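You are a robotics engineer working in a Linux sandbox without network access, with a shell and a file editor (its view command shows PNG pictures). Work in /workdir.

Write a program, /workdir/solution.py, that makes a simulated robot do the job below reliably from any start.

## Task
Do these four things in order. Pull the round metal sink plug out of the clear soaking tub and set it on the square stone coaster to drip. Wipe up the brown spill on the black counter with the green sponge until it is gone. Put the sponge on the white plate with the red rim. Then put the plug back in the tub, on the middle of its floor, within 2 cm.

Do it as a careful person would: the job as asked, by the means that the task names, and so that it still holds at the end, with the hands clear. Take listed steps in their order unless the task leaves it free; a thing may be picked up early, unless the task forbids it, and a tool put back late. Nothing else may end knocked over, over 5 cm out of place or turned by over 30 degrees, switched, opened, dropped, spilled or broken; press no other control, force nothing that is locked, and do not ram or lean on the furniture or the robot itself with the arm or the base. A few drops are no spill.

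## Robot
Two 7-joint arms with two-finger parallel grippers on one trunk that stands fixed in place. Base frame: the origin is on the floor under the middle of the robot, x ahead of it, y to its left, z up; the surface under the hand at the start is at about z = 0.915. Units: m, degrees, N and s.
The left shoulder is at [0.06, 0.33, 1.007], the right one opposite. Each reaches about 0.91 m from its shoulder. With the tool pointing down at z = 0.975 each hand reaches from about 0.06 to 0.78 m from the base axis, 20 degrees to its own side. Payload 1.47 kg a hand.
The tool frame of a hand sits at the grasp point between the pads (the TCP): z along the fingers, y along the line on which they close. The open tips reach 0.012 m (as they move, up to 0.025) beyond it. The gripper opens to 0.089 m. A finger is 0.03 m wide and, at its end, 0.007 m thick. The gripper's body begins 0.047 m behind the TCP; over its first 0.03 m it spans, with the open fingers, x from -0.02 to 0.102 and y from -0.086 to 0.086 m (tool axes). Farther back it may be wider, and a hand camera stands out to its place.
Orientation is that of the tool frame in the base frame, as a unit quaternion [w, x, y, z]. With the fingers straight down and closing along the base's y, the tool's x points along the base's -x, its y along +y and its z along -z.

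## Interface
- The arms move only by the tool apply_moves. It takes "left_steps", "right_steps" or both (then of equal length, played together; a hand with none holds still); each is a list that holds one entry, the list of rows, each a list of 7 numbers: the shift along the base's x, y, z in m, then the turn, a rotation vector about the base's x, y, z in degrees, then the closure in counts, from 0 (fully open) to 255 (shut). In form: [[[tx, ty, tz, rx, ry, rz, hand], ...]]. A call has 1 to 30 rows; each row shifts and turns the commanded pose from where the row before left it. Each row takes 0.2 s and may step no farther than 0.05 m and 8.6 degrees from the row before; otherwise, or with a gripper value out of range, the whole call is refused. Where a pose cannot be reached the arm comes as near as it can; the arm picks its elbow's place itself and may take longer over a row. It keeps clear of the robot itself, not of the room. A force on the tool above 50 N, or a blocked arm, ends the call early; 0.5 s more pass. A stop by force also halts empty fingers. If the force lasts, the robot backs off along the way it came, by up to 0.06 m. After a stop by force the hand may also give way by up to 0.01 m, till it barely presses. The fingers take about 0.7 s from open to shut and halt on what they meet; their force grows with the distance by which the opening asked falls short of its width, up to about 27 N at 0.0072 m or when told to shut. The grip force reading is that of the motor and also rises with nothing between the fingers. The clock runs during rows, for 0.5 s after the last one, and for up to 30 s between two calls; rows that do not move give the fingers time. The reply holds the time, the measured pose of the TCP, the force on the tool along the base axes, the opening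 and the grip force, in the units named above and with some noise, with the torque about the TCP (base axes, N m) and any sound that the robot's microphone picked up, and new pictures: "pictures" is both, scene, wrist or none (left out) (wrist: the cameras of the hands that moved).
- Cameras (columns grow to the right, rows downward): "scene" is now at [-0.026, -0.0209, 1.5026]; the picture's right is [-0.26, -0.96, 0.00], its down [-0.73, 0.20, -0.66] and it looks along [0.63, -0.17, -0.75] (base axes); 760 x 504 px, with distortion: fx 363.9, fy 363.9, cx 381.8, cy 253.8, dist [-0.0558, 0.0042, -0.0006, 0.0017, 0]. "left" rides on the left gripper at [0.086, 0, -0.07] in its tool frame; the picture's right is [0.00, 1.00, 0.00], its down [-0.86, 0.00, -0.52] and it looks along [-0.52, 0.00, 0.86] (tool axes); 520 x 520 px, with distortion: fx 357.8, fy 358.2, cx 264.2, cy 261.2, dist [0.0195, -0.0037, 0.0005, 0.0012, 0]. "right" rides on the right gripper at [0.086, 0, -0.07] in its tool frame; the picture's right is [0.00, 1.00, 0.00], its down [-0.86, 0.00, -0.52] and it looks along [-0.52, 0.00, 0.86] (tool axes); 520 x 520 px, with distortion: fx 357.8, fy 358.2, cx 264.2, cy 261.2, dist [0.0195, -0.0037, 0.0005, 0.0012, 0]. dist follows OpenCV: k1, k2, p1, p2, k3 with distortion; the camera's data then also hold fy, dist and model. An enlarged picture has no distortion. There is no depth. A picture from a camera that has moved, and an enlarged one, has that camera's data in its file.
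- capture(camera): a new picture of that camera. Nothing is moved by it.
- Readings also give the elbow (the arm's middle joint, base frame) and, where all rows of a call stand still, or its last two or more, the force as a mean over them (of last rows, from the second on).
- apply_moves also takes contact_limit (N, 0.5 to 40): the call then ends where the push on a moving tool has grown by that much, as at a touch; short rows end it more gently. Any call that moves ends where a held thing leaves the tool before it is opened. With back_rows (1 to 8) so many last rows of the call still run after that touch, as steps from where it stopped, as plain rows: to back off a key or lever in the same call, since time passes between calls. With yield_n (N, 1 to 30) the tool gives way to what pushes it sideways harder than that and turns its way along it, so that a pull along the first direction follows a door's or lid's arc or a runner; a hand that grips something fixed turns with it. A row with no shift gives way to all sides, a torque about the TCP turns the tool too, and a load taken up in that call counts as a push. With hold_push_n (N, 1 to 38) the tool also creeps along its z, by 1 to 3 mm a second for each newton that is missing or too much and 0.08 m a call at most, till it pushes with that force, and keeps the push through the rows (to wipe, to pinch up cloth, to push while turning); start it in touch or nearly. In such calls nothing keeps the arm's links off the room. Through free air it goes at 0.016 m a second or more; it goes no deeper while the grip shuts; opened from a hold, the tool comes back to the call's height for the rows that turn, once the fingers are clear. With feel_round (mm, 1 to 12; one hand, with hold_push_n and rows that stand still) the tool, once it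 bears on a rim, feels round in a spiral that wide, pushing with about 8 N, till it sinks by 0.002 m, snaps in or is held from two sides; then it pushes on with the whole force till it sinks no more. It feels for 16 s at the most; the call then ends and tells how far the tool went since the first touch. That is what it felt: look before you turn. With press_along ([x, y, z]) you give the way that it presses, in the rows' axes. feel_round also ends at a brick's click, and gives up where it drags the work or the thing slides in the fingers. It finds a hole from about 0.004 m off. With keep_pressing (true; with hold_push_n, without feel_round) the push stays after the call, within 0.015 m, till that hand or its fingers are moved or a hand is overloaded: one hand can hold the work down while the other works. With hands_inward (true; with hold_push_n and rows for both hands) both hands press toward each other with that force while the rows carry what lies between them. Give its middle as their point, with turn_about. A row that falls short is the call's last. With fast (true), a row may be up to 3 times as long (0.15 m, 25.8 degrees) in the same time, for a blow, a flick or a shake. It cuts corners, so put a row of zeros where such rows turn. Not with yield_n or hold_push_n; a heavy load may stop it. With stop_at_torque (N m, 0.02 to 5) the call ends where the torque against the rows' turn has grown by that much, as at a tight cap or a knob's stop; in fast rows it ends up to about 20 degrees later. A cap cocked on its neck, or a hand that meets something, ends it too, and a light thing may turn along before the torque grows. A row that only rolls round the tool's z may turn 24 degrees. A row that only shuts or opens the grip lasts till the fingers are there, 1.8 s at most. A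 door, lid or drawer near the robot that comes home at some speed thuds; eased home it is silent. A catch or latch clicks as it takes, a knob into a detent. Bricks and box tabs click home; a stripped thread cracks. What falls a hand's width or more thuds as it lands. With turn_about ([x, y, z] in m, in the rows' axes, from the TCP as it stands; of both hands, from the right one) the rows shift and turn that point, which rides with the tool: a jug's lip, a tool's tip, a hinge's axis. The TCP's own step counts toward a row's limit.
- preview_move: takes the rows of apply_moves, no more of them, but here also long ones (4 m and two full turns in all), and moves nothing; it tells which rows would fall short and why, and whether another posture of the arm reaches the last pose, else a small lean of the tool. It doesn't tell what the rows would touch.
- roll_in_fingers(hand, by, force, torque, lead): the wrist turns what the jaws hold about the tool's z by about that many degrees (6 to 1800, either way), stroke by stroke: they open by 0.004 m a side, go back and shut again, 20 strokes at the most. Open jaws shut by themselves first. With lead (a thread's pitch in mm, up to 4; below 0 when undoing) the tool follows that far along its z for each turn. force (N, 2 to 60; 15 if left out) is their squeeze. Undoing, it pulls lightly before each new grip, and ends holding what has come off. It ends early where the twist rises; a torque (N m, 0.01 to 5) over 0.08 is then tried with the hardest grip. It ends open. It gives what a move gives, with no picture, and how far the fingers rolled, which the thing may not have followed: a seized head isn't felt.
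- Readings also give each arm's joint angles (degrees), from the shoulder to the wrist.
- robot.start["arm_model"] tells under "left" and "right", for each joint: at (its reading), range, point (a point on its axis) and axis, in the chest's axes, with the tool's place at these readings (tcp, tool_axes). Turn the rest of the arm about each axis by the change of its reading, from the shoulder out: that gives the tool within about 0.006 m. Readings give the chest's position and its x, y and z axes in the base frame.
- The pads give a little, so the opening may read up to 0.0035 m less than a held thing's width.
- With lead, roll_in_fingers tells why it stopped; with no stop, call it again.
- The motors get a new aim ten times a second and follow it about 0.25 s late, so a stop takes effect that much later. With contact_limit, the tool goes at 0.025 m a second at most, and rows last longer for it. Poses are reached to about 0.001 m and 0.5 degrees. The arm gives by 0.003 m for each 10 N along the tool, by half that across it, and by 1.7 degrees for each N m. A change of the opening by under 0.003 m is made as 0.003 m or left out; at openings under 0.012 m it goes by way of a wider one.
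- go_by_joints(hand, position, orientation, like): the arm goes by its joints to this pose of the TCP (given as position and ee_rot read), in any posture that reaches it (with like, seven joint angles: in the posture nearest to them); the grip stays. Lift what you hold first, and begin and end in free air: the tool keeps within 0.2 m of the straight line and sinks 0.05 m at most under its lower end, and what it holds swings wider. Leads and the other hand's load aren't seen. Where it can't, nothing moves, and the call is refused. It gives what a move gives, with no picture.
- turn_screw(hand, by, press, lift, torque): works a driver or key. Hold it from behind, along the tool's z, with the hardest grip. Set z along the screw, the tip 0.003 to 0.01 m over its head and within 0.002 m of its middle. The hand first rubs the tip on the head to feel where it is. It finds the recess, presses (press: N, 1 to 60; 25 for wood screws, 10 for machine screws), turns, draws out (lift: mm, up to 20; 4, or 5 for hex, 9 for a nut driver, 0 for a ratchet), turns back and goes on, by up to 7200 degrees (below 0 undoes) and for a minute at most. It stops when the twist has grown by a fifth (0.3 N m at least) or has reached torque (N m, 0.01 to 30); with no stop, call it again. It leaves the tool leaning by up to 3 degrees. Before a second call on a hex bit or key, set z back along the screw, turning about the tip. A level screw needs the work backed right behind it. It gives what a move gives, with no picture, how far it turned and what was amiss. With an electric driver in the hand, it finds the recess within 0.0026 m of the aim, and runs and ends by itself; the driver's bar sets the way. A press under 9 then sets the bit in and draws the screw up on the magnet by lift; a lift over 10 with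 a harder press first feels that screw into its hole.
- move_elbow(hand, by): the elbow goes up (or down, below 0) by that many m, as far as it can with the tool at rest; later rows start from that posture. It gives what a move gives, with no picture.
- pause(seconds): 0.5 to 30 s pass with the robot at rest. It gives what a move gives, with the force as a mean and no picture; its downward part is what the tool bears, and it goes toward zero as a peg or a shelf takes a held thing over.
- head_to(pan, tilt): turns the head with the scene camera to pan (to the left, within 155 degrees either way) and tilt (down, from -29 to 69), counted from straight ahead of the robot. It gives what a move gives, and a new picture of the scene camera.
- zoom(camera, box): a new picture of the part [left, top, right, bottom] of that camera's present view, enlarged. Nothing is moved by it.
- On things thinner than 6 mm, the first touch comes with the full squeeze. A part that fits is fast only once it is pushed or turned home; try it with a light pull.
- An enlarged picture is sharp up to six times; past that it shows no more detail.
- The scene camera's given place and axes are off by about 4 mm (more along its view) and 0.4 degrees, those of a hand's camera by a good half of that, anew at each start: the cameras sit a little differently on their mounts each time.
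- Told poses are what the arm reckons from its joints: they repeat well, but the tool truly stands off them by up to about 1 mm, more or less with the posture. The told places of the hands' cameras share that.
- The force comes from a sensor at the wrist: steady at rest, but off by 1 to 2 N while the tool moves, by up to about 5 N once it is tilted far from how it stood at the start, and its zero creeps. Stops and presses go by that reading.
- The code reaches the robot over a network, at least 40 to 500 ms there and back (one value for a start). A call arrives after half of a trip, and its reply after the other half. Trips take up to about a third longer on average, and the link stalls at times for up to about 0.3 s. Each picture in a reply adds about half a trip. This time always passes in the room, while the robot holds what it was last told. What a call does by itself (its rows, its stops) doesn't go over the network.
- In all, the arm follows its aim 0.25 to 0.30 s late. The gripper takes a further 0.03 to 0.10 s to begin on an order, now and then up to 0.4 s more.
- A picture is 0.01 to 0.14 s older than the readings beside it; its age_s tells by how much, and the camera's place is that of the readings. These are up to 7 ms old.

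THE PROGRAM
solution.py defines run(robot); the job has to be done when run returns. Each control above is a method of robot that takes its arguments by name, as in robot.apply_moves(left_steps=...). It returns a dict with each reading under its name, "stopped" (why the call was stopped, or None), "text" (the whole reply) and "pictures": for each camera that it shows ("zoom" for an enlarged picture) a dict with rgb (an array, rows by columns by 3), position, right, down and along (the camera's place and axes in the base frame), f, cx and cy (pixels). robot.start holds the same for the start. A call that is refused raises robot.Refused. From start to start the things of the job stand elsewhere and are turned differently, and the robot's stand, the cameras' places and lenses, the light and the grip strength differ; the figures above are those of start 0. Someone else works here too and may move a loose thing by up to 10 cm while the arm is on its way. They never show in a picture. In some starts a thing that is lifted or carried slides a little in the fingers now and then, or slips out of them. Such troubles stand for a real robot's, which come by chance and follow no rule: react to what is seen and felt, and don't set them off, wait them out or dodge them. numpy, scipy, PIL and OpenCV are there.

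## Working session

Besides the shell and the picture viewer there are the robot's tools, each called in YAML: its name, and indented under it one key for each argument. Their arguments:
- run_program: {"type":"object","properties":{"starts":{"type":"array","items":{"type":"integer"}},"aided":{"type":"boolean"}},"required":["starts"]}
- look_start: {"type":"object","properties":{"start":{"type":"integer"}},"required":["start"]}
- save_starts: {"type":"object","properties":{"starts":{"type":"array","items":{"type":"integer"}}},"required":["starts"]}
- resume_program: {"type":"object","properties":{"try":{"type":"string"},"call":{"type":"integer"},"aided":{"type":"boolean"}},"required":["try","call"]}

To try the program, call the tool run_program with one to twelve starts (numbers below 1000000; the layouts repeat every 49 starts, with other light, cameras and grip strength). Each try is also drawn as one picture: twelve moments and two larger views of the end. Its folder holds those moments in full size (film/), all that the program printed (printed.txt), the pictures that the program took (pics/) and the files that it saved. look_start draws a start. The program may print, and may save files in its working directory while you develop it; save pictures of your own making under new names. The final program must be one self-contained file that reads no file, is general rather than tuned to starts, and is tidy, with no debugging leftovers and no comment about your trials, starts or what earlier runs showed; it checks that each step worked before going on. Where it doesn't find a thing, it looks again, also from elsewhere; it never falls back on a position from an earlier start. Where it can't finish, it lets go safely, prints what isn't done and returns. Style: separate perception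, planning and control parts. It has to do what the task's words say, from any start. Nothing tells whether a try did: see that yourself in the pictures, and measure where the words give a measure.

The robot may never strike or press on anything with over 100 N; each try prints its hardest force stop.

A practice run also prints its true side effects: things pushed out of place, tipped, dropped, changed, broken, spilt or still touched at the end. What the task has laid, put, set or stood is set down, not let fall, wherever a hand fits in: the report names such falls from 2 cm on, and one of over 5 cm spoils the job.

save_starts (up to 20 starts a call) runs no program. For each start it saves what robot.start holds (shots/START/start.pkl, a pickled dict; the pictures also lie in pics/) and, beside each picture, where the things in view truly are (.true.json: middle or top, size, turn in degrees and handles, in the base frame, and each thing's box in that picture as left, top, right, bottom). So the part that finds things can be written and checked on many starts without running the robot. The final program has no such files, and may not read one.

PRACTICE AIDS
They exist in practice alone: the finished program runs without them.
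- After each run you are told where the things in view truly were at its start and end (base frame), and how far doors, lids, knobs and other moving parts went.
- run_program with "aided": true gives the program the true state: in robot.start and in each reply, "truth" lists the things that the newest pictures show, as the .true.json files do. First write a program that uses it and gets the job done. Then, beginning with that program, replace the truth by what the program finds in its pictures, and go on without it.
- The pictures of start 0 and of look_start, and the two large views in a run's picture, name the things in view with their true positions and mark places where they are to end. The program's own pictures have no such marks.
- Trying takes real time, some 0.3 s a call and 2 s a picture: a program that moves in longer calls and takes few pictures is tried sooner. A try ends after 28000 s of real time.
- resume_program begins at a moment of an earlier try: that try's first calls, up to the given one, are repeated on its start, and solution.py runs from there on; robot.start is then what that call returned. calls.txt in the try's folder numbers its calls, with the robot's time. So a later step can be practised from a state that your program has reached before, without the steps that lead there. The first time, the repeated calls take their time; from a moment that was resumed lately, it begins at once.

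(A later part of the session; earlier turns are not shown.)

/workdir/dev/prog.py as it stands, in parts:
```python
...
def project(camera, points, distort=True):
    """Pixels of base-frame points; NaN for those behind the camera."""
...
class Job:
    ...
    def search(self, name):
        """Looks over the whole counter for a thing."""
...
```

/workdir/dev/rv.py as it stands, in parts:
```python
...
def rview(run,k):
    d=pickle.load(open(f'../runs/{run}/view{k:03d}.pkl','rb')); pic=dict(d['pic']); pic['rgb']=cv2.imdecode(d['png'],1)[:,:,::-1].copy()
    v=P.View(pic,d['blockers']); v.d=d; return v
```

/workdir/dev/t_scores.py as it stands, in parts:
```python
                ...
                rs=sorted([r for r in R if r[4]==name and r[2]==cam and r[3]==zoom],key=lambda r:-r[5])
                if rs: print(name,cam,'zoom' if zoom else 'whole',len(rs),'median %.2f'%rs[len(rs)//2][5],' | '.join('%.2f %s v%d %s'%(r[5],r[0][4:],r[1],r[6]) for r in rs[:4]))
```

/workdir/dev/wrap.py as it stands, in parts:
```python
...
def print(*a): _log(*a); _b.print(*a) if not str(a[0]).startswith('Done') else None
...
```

```bash
cd /workdir/dev; cat rv.py; cat > seatdata.py <<'E'
import re,glob,numpy as np
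def rows(pat='038_*'):
    out=[]
    for f in sorted(glob.glob('../runs/%s/log.txt'%pat)):
        ref=None
        for l in open(f):
            m=re.search(r'SEAT v(\d+) .*shift (\S+) true shift (\[.*?\]) tilt (\S+)',l)
            if m:
                if m[2]=='None': ref=int(m[1])
                else: out.append((f.split('/')[2],ref,int(m[1]),np.array(eval(m[3])),m[4]))
    return out
E
python3 - <<'E'
from rv import *
from seatdata import rows
R=rows(); ims=[]
pick=[r for r in R if np.linalg.norm(r[3])>2.5][:6]+[r for r in R if (r[0][9:],r[2]) in (('57',8),('57',30),('50',39),('996',8),('48',45),('327',8))]
for run,a,b,t,tilt in pick[:12]:
    for k in (a,b):
        v=rview(run,k); im=np.clip(v.rgb[215:485,130:400,::-1],0,255).astype(np.uint8).copy()
        cv2.putText(im,'%s v%d %s'%(run[9:],k,'' if k==a else t.astype(int).tolist()),(2,14),0,0.5,(0,255,255),1); ims.append(im)
while len(ims)%6: ims.append(ims[0]*0)
cv2.imwrite('m1.png',np.vstack([np.hstack(ims[k:k+6]) for k in range(0,len(ims),6)]))
E
```

```text
import pickle, cv2, numpy as np, prog as P
def rview(run,k):
    d=pickle.load(open(f'../runs/{run}/view{k:03d}.pkl','rb')); pic=dict(d['pic']); pic['rgb']=cv2.imdecode(d['png'],1)[:,:,::-1].copy()
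    v=P.View(pic,d['blockers']); v.d=d; return v
```

View /workdir/dev/m1.png

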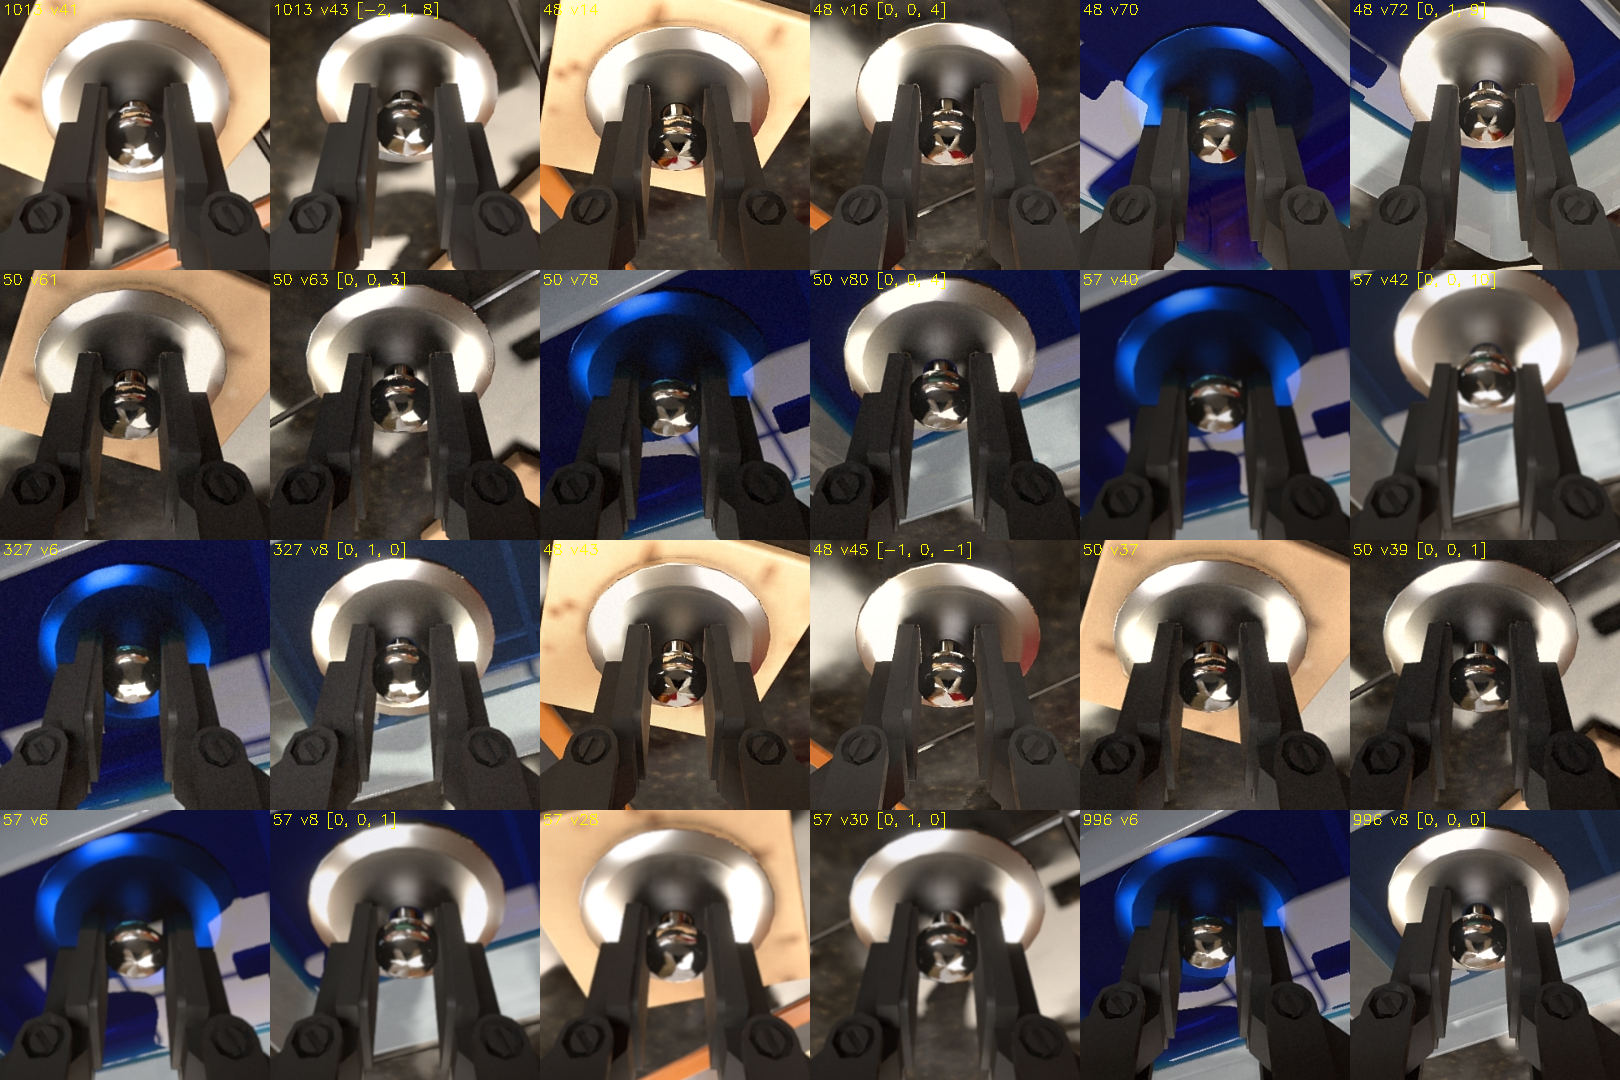

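```bash
cd /workdir/dev; cat > t_knob.py <<'E'
from rv import *
from seatdata import rows
import sys
R=rows(sys.argv[1] if len(sys.argv)>1 else '038_*')
V={(r[0],k):rview(r[0],k) for r in R for k in r[1:3]}
def knob_px(v):
    c=v.camera; z=np.array(c['along'])*0.856-np.array(c['down'])*0.517; x=-np.array(c['along'])*0.517-np.array(c['down'])*0.856
    tcp=v.position-0.086*x+0.07*z
    return P.project(c,tcp+ZK*z)
def shift(a,b,hw,hh,blur):
    u,w=np.round(knob_px(a)).astype(int)
    g=[cv2.GaussianBlur(np.sqrt(v.rgb[...,0]),(0,0),blur) for v in (a,b)]
    t=g[0][w-hh:w+hh+1,u-hw:u+hw+1]; s=g[1][w-hh-40:w+hh+13,u-hw-6:u+hw+7]
    m=cv2.matchTemplate(s,t,cv2.TM_CCOEFF_NORMED); i,j=np.unravel_index(m.argmax(),m.shape)
    return 40-i,m.max()
for ZK in (0.012,0.0145):
  for hw,hh,blur in ((16,26,1.5),(20,26,1.5),(16,20,1.0),(18,32,1.5)):
    out=[(shift(V[r[0],r[1]],V[r[0],r[2]],hw,hh,blur),r) for r in R]
    firm=[o for o in out if o[1][3][2]<=2]; slid=[o for o in out if o[1][3][2]>2]
    print(ZK,hw,hh,blur,'firm px',np.percentile([o[0][0] for o in firm],[0,2,50,98,100]),'min ncc %.2f'%min(o[0][1] for o in firm),'slid',[(int(o[1][3][2]),int(o[0][0]),round(float(o[0][1]),2)) for o in slid])
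print(knob_px(next(iter(V.values()))))
E
python3 t_knob.py
```

```text
0.012 16 26 1.5 firm px [-1. -1.  0. 34. 37.] min ncc 0.48 slid [(8, 12, 0.81), (4, 7, 0.86), (9, 16, 0.76), (3, 7, 0.88), (4, 7, 0.9), (10, 23, 0.82), (5, 9, 0.87), (5, 18, 0.6), (4, 7, 0.77)]
0.012 20 26 1.5 firm px [-1.   -1.    0.   34.94 37.  ] min ncc 0.50 slid [(8, 12, 0.87), (4, 7, 0.88), (9, 16, 0.74), (3, 7, 0.89), (4, 7, 0.88), (10, 23, 0.77), (5, 10, 0.83), (5, 18, 0.63), (4, 7, 0.75)]
0.012 16 20 1.0 firm px [-2.   -1.    0.   19.86 37.  ] min ncc 0.52 slid [(8, 13, 0.86), (4, 6, 0.86), (9, 15, 0.58), (3, 7, 0.93), (4, 7, 0.96), (10, 23, 0.82), (5, 9, 0.92), (5, 16, 0.8), (4, 6, 0.82)]
0.012 18 32 1.5 firm px [-1.   -1.    0.   37.94 39.  ] min ncc 0.52 slid [(8, 14, 0.81), (4, 8, 0.74), (9, 16, 0.79), (3, 8, 0.79), (4, 7, 0.77), (10, 23, 0.8), (5, 9, 0.81), (5, 29, 0.6), (4, 7, 0.7)]
0.0145 16 26 1.5 firm px [-1. -1.  0.  1. 36.] min ncc 0.61 slid [(8, 12, 0.78), (4, 6, 0.83), (9, 17, 0.61), (3, 7, 0.88), (4, 7, 0.94), (10, 23, 0.85), (5, 10, 0.91), (5, 16, 0.82), (4, 6, 0.84)]
0.0145 20 26 1.5 firm px [-1.  -1.   0.  30.2 36. ] min ncc 0.64 slid [(8, 12, 0.83), (4, 6, 0.86), (9, 17, 0.61), (3, 7, 0.89), (4, 7, 0.93), (10, 23, 0.78), (5, 10, 0.87), (5, 16, 0.83), (4, 6, 0.83)]
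0.0145 16 20 1.0 firm px [-1. -1.  0.  1.  1.] min ncc 0.72 slid [(8, 10, 0.76), (4, 6, 0.82), (9, 19, 0.82), (3, 7, 0.89), (4, 7, 0.94), (10, 23, 0.9), (5, 9, 0.94), (5, 14, 0.9), (4, 7, 0.88)]
0.0145 18 32 1.5 firm px [-1.   -1.    0.   35.88 37.  ] min ncc 0.58 slid [(8, 12, 0.81), (4, 6, 0.86), (9, 16, 0.64), (3, 7, 0.86), (4, 7, 0.8), (10, 22, 0.77), (5, 10, 0.79), (5, 16, 0.63), (4, 6, 0.77)]
[264.229672   353.11591521]
```

```bash
cd /workdir; ls; ls dev; wc -l src/*.py; cat dev/build.sh; cat dev/t_knob.py
```

```text
dev
pics
runs
shots
solution.py
src
src_bak1
src_bak2
src_bak3
src_bak4
src_bak5
start0
along.pkl
build.sh
col.py
exp_depth.py
exp_drag.py
exp_drip.py
exp_wall.py
final_v1.py
final_v2.py
inject.py
kin.py
lib.py
lint.py
m1.png
m2.png
m3.png
meas.py
meas2.py
mont.py
ov_things.pkl
prog.py
prog_old.py
rep.py
rv.py
seatdata.py
showv.py
sub.py
summ.py
t_after.py
t_along.py
t_along2.py
t_cast.py
t_false.py
t_film.py
t_film2.py
t_final.py
t_gm.py
t_knob.py
t_mess.py
t_pale.py
t_quick.py
t_sag.py
t_scene.py
t_scores.py
t_sp.py
t_sp2.py
t_sp3.py
t_sp4.py
t_sponge.py
t_survey.py
t_terr.py
t_terr2.py
t_terr3.py
t_true.py
t_tub.py
t_tubw.py
t_tubw2.py
t_wb.py
t_wb2.py
t_wb3.py
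t_wet.py
vis.py
wb.pkl
wrap.py
   51 src/p0_head.py
  466 src/p1_perc.py
  292 src/p2_plan.py
  697 src/p3_ctrl.py
 1506 total
#!/bin/bash
cd /workdir; cat src/p[0-9]_*.py > dev/prog.py
if [ "$1" = dev ]; then cat dev/prog.py dev/wrap.py > solution.py; fi
if [ "$1" = inject ]; then cat dev/prog.py dev/wrap.py dev/inject.py > solution.py; echo "_SALT = $2; _P = dict($3)" >> solution.py; fi
if [ "$1" = final ]; then cp dev/prog.py solution.py; fi
from rv import *
from seatdata import rows
import sys
R=rows(sys.argv[1] if len(sys.argv)>1 else '038_*')
V={(r[0],k):rview(r[0],k) for r in R for k in r[1:3]}
def knob_px(v):
    c=v.camera; z=np.array(c['along'])*0.856-np.array(c['down'])*0.517; x=-np.array(c['along'])*0.517-np.array(c['down'])*0.856
    tcp=v.position-0.086*x+0.07*z
    return P.project(c,tcp+ZK*z)
def shift(a,b,hw,hh,blur):
    u,w=np.round(knob_px(a)).astype(int)
    g=[cv2.GaussianBlur(np.sqrt(v.rgb[...,0]),(0,0),blur) for v in (a,b)]
    t=g[0][w-hh:w+hh+1,u-hw:u+hw+1]; s=g[1][w-hh-40:w+hh+13,u-hw-6:u+hw+7]
    m=cv2.matchTemplate(s,t,cv2.TM_CCOEFF_NORMED); i,j=np.unravel_index(m.argmax(),m.shape)
    return 40-i,m.max()
for ZK in (0.012,0.0145):
  for hw,hh,blur in ((16,26,1.5),(20,26,1.5),(16,20,1.0),(18,32,1.5)):
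    out=[(shift(V[r[0],r[1]],V[r[0],r[2]],hw,hh,blur),r) for r in R]
    firm=[o for o in out if o[1][3][2]<=2]; slid=[o for o in out if o[1][3][2]>2]
    print(ZK,hw,hh,blur,'firm px',np.percentile([o[0][0] for o in firm],[0,2,50,98,100]),'min ncc %.2f'%min(o[0][1] for o in firm),'slid',[(int(o[1][3][2]),int(o[0][0]),round(float(o[0][1]),2)) for o in slid])
print(knob_px(next(iter(V.values()))))
```

```bash
cd /workdir; cat src/p0_head.py; cat src/p2_plan.py
```

```text
"""Plug onto the coaster, wipe up the spill, sponge onto the plate, plug back into the tub.

Perception: pictures are flattened onto horizontal planes and matched with shape models.
Planning:   hand poses within reach, low carrying routes, wiping strokes that spare the neighbours.
Control:    guarded moves, and the four steps, each checked and repeated where it did not work.
"""
from collections import namedtuple
from dataclasses import dataclass, field, replace
from itertools import chain

import cv2
import numpy as np
from scipy import ndimage, sparse
from scipy.sparse.csgraph import dijkstra
from scipy.spatial.transform import Rotation

COUNTER_Z = 0.915
WORK_LOW, WORK_HIGH = (0.10, -0.62), (0.98, 0.52)
COUNTER_BLACK = np.array([44.0, 38.5, 32.5])    # red, green and blue, without a colour cast
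CLIPPED = 245   # a brighter colour channel may be cut off
TRACE = 0.01    # less than this share of a puddle's brown does not show

# Sizes of the things (m); heights count from the thing's own foot.
PLUG_RADIUS, PLUG_HEIGHT, KNOB_RADIUS, KNOB_HEIGHT = 0.034, 0.027, 0.0105, 0.021
TUB_SIZE, TUB_HEIGHT, TUB_FLOOR, TUB_WALL = (0.140, 0.110), 0.060, 0.004, 0.003
COASTER_SIZE, COASTER_HEIGHT = (0.096, 0.096), 0.009
SPONGE_SIZE, SPONGE_RADIUS, SPONGE_HEIGHT = (0.096, 0.060), 0.057, 0.030
PLATE_RADIUS, PLATE_HEIGHT, PLATE_FLOOR = 0.095, 0.020, 0.006


def unit(degrees):
    return np.array([np.cos(np.radians(degrees)), np.sin(np.radians(degrees))])


def turned(points, degrees):
    c, s = unit(degrees)
    return np.asarray(points, float) @ np.array([[c, s], [-s, c]])


def bearing(vector):
    return np.degrees(np.arctan2(vector[1], vector[0]))


def distance(a, b):
    return float(np.linalg.norm(np.asarray(a)[:2] - np.asarray(b)[:2]))


def ramp(value, zero, one):
    return np.clip((value - zero) / (one - zero), 0.0, 1.0)


# ======================================================================================
# Planning
# ======================================================================================

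SIDE = {"left": 1, "right": -1}
SHOULDER = {hand: np.array([0.06, 0.33 * side, 1.007]) for hand, side in SIDE.items()}
WRIST_BACK, WRIST_ASIDE = 0.247, 0.076     # place of the wrist's middle from the TCP
SPAN_LEAST, SPAN_MOST = 0.29, 0.638        # easy range from shoulder to wrist
PLUMB_LEAST, PLUMB_MOST = 0.30, 0.655      # the same over the counter, for plumb fingers
LEAN_MOST = 55.0
STRADDLE_LEAN_MOST = 14.0                  # leaning much farther, one finger passes over the sponge
FULL_OPENING, PLUG_OPENING, NARROW_OPENING = 0.0888, 0.040, 0.030
FINGER_HALF_WIDTH = 0.015
CLUTTER_HEIGHT = 0.07
CARRY_GAP = 0.024                          # under a load; enough for it to sag in the fingers
FADE_LENGTH = 0.055                        # rubbing this far leaves a third of a film


@dataclass
class Pose:
    """`facing` is the bearing of the hand's camera side; `lean` (degrees, x and y) tips the fingers from plumb."""
    position: np.ndarray
    facing: float
    lean: np.ndarray = field(default_factory=lambda: np.zeros(2))

    @property
    def axes(self):
        tip = Rotation.from_rotvec([self.lean[1], -self.lean[0], 0], degrees=True)
        return (tip * Rotation.from_euler("xz", [180, self.facing], degrees=True)).as_matrix()

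    def to_base(self, points):
        return np.asarray(points) @ self.axes.T + self.position

    def to_tool(self, points):
        return (np.asarray(points) - self.position) @ self.axes

    def backed(self, by):
        return replace(self, position=self.position - by * self.axes[:, 2])

    def raised(self, by):
        return replace(self, position=self.position + [0, 0, by])

    def toward(self, other, share):
        return Pose(self.position + share * (other.position - self.position),
                    self.facing + share * (other.facing - self.facing),
                    self.lean + share * (other.lean - self.lean))


def outward(hand, xy):
    return bearing(np.asarray(xy)[:2] - SHOULDER[hand][:2])


def nearest_turn(angle, to, period=360.0):
    return to + (angle - to + period / 2) % period - period / 2


def span(hand, pose):
    """Distance from the shoulder to the wrist."""
    along = pose.axes[:, 2]
    arm = pose.position - WRIST_BACK * along - SHOULDER[hand]
    axial = arm @ along
    return np.hypot(axial, np.linalg.norm(arm - axial * along) - WRIST_ASIDE)


def leaned_to_reach(hand, pose):
    """The pose, with the fingers leaning away from the shoulder as far as the reach calls for."""
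    step = 0.5 * unit(outward(hand, pose.position))
    while span(hand, pose) > SPAN_MOST and np.linalg.norm(pose.lean) < LEAN_MOST:
        pose = replace(pose, lean=pose.lean + step)
    return pose


def lean_needed(hand, xy, z):
    return float(np.linalg.norm(leaned_to_reach(hand, Pose(np.array([*xy, z]), 0.0)).lean))


def strain(hand, places, z):
    """How awkward it is for a hand to work at all of these places."""
    lean = max(lean_needed(hand, xy, z) for xy in places)
    spans = [span(hand, Pose(np.array([*xy, z]), 0.0, lean * unit(outward(hand, xy)))) for xy in places]
    return lean + 400 * (max(0.0, SPAN_LEAST - min(spans)) + max(0.0, max(spans) - SPAN_MOST))


def tip_reach(opening):
    """How far the fingertips stand beyond the TCP."""
    return np.interp(opening, [0.0, 0.02, 0.033, 0.047, 0.061, 0.075, 0.089],
                     [0.0245, 0.025, 0.0246, 0.0232, 0.0204, 0.017, 0.012])


def finger_points(opening):
    """Convex outlines of the two fingers, in tool axes."""
    inner, tip = opening / 2 - 0.002, tip_reach(opening) + 0.002
    profile = [(inner, tip), (inner + 0.013, tip), (inner, -0.05), (inner + 0.05, -0.05), (inner + 0.025, -0.005)]
    return [np.array([(x, side * y, z) for x in (-0.018, 0.018) for y, z in profile]) for side in (-1, 1)]


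def prism(xy, low, high):
    return np.array([(*point, z) for point in xy for z in (low, high)])


def rim_room(pose, tub):
    """How far the fingers, opened for the plug, keep off the tub's rim."""
    outer = PLUG_OPENING / 2 + 0.02
    corners = pose.to_base([(x * FINGER_HALF_WIDTH, y * outer, 0) for x in (-1, 1) for y in (-1, 1)])
    along = pose.axes[:, 2]
    gaps = tub.gap((corners + np.outer(tub.foot + TUB_HEIGHT - corners[:, 2], along / along[2]))[:, :2])
    return -gaps.max() - TUB_WALL if tub.gap(pose.position[:2]) < 0 else gaps.min()


def plug_grasp(hand, plug, lean, tub):
    """Fingers on both sides of the knob, their tips just clear of the disc, turned as far as the tub calls for."""
    ahead = outward(hand, plug.xy)
    cos, sin = unit(lean)
    grasps = []
    for turn in sorted(range(-90, 91, 10), key=abs):
        pose = Pose(np.array([*plug.xy, plug.foot + KNOB_HEIGHT]), ahead + turn, lean * unit(ahead))
        low_side = np.abs(unit(turn)) @ (FINGER_HALF_WIDTH, NARROW_OPENING / 2 + 0.007)
        grasps.append(pose.backed(tip_reach(0.02) - (KNOB_HEIGHT - 0.0085 - low_side * sin) / cos))
    return max(grasps, key=lambda grasp: min(rim_room(grasp, tub), 0.003))


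def sponge_grasp(hand, sponge):
    """Fingers across the middle of the sponge, the camera rather to the arm's own side; leaning only to reach."""
    facing = nearest_turn(sponge.yaw, outward(hand, sponge.xy) + 30 * SIDE[hand], 180.0)
    pose = leaned_to_reach(hand, Pose(np.array([*sponge.xy, sponge.foot + 0.032]), facing))
    tips = [(x, y * (opening / 2 + 0.007), tip_reach(opening)) for opening in (0.045, 0.06, 0.075)
            for x in (-FINGER_HALF_WIDTH, FINGER_HALF_WIDTH) for y in (-1, 1)]
    pose = pose.raised(max(0.0, sponge.foot + 0.002 - pose.to_base(tips)[:, 2].min()))
    back = (pose.position[2] - sponge.foot - SPONGE_HEIGHT / 2) * np.radians(pose.lean)
    return replace(pose, position=pose.position - [*back, 0])


def too_far_to_grasp(hand, sponge):
    return sponge.foot == COUNTER_Z and lean_needed(hand, sponge.xy, COUNTER_Z + 0.034) > STRADDLE_LEAN_MOST


def sponge_press(hand, xy):
    """Narrow fingers that rest with the near edge of their tips on the middle of a sponge at xy."""
    top = np.array([*xy, COUNTER_Z + SPONGE_HEIGHT])
    pose = Pose(top, outward(hand, xy))
    for _ in range(4):
        edge = pose.to_base([-FINGER_HALF_WIDTH, 0, tip_reach(NARROW_OPENING)])
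        pose = leaned_to_reach(hand, replace(pose, position=pose.position + top - edge))
    return pose


def sponge_approach(hand, sponge):
    return sponge_press(hand, sponge.xy) if too_far_to_grasp(hand, sponge) else sponge_grasp(hand, sponge)


@dataclass
class Load:
    """A thing in a hand, in tool axes."""
    name: str
    hand: str
    foot: np.ndarray      # middle of its underside
    hull: np.ndarray
    lean: np.ndarray      # the hand's lean, seen from its facing, that keeps the thing level
    radius: float
    seat: np.ndarray = None   # where the hand's camera saw it just after the grasp

    @classmethod
    def taken(cls, hand, thing, pose):
        if thing.name == "plug":
            outline, height, radius = [PLUG_RADIUS * unit(a) for a in range(0, 360, 30)], 0.006, PLUG_RADIUS
        else:
            corners = np.array([(1, 1), (1, -1), (-1, -1), (-1, 1)]) * SPONGE_SIZE / 2
            outline, height, radius = turned(corners, thing.yaw), SPONGE_HEIGHT, SPONGE_RADIUS
        hull = prism(thing.xy + outline, thing.foot, thing.foot + height)
        return cls(thing.name, hand, pose.to_tool([*thing.xy, thing.foot]), pose.to_tool(hull),
                   turned(pose.lean, -pose.facing), radius)

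    def place(self, pose):
        """Where the thing is with the hand at this pose, and the z of its lowest point."""
        return pose.to_base(self.foot)[:2], pose.to_base(self.hull)[:, 2].min()

    def pose_at(self, xy, z, facing):
        """The hand's pose that brings the thing over xy, with its lowest point at z."""
        pose = Pose(np.array([*xy, z]), facing, turned(self.lean, facing))
        for _ in range(3):
            at, lowest = self.place(pose)
            pose = replace(pose, position=pose.position + [*(xy - at), z - lowest])
            pose = leaned_to_reach(self.hand, pose)
        return pose


def support_z(things, xy):
    """Height of what a thing at xy stands on."""
    floors = {"tub": TUB_FLOOR, "coaster": COASTER_HEIGHT, "plate": PLATE_FLOOR}
    under = [floors[t.name] for t in things if t.name in floors and t.gap(xy) < 0]
    return COUNTER_Z + max(under, default=0.0)


def resampled(path, step):
    path = np.asarray(path, float)
    along = np.concatenate([[0], np.cumsum(np.linalg.norm(np.diff(path, axis=0), axis=1))])
    marks = np.linspace(0, along[-1], max(2, int(np.ceil(along[-1] / step)) + 1))
    return np.stack([np.interp(marks, along, column) for column in path.T], axis=-1)


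def height_map(terrain, things, radius):
    """For each place of a load of this radius, the top of whatever would be under it."""
    top = np.where(terrain.chart.gap_to(terrain.clutter) < radius, COUNTER_Z + CLUTTER_HEIGHT, COUNTER_Z)
    for thing in things:
        near = thing.gap(terrain.chart.xy) < radius + thing.doubt
        top[near] = np.maximum(top[near], thing.foot + MODELS[thing.name].height)
    return top


def plan_route(terrain, things, radius, start, goal):
    """Points (x, y, z of the load's underside) of a low way that avoids tall things and the counter's edge."""
    chart = terrain.chart
    top = height_map(terrain, things, radius + 0.015)
    roomy = ndimage.uniform_filter(top, 7) - COUNTER_Z
    cost = 1 + 60 * (top - COUNTER_Z + roomy) + 8 * ramp(terrain.inside, 0.10, 0.0)
    number = np.arange(cost.size).reshape(chart.shape)
    links = []
    for di, dj in [(0, 1), (1, -1), (1, 0), (1, 1), (1, 2), (1, -2), (2, 1), (2, -1)]:
        here = number[:-2, 2:-2].ravel()
        there = here + di * chart.shape[1] + dj
        links.append((np.hypot(di, dj) * (cost.flat[here] + cost.flat[there]), here, there))
    weights, heres, theres = map(np.concatenate, zip(*links))
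    graph = sparse.csr_matrix((weights, (heres, theres)), shape=(cost.size, cost.size))
    before = dijkstra(graph, False, number[chart.index(goal)], True)[1]
    path, node = [start], before[number[chart.index(start)]]
    while node >= 0:
        path.append(chart.xy.reshape(-1, 2)[node])
        node = before[node]
    path = resampled(path + [goal], 0.005)
    path[1:-1] = ndimage.uniform_filter1d(path, 5, axis=0, mode="nearest")[1:-1]
    z = top[chart.index(path)] + CARRY_GAP
    return np.column_stack([path, ndimage.maximum_filter1d(z, 11, mode="nearest")])


def free_spot(terrain, things, spill, near, hands):
    """The nearest bare place for the sponge where these hands can take it with plumb fingers."""
    chart = terrain.chart
    fit = (height_map(terrain, things, 0.07) <= COUNTER_Z) & (height_map(terrain, things, 0.085) < COUNTER_Z + 0.025)
    fit &= (terrain.inside > 0.08) & (chart.gap_to(chart.marked(spill)) > 0.06)
    for hand in hands:
        out = np.linalg.norm(chart.xy - SHOULDER[hand][:2], axis=-1)
        fit &= (out > PLUMB_LEAST) & (out < PLUMB_MOST)
    places = chart.xy[fit]
    return places[np.linalg.norm(places - near, axis=1).argmin()] if len(places) else None


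Wipe = namedtuple("Wipe", "facing path left")


def plan_wipe(chart, dirt, low_blocks, tall_blocks, facings):
    """The zigzag, over all facings, that leaves the least of `dirt`; it skirts what is blocked."""
    local = Chart.around((0, 0), 0.08, chart.cell).xy
    points = chart.xy[dirt >= min(TRACE / 2, dirt.max())]
    best, least = None, np.inf
    for facing in facings:
        sole = box(SPONGE_SIZE)(turned(local, -facing))
        knuckles = box((0.04, 0.11))(turned(local, -facing))
        barred = (correlate(low_blocks | tall_blocks, sole < 0.001) + correlate(tall_blocks, knuckles < 0)) > 0.5
        if barred.all():
            continue
        nearest = ndimage.distance_transform_edt(barred, return_distances=False, return_indices=True)
        path = zigzag(points, facing)
        if chart.gap_to(barred)[chart.index(path[0])] > chart.gap_to(barred)[chart.index(path[-1])]:
            path = path[::-1]
        for _ in range(5):
            path = resampled(path, 0.004)
            cells = chart.index(path)
            path = np.where(barred[cells][:, None], chart.xy[nearest[0][cells], nearest[1][cells]], path)
        travel = np.zeros(chart.shape)
        np.add.at(travel, chart.index(path[1:]), np.linalg.norm(np.diff(path, axis=0), axis=1))
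        left = dirt * np.exp(-correlate(travel, sole < -0.003) / FADE_LENGTH)
        badness = left.sum() + 0.002 * dirt.sum() * abs(facing - facings[0]) / 90
        if badness < least:
            best, least = Wipe(facing, path, left), badness
    return best


def zigzag(points, facing):
    """Overlapping lanes along the sponge's length that cover the points."""
    along, across = turned(points, -facing).T
    low, high = across.min() + 0.008, across.max() - 0.008
    middle = (low + high) / 2
    half = max((high - low) / 2, 0.008)
    path = []
    for k, lane in enumerate(np.linspace(middle - half, middle + half, int(np.ceil(2 * half / 0.022)) + 1)):
        under = along[np.abs(across - lane) < SPONGE_SIZE[1] / 2]
        if len(under):
            ends = [(under.min() - 0.012, lane), (under.max() + 0.012, lane)]
            path += ends[::-1] if k % 2 else ends
    return turned(path, facing)
```

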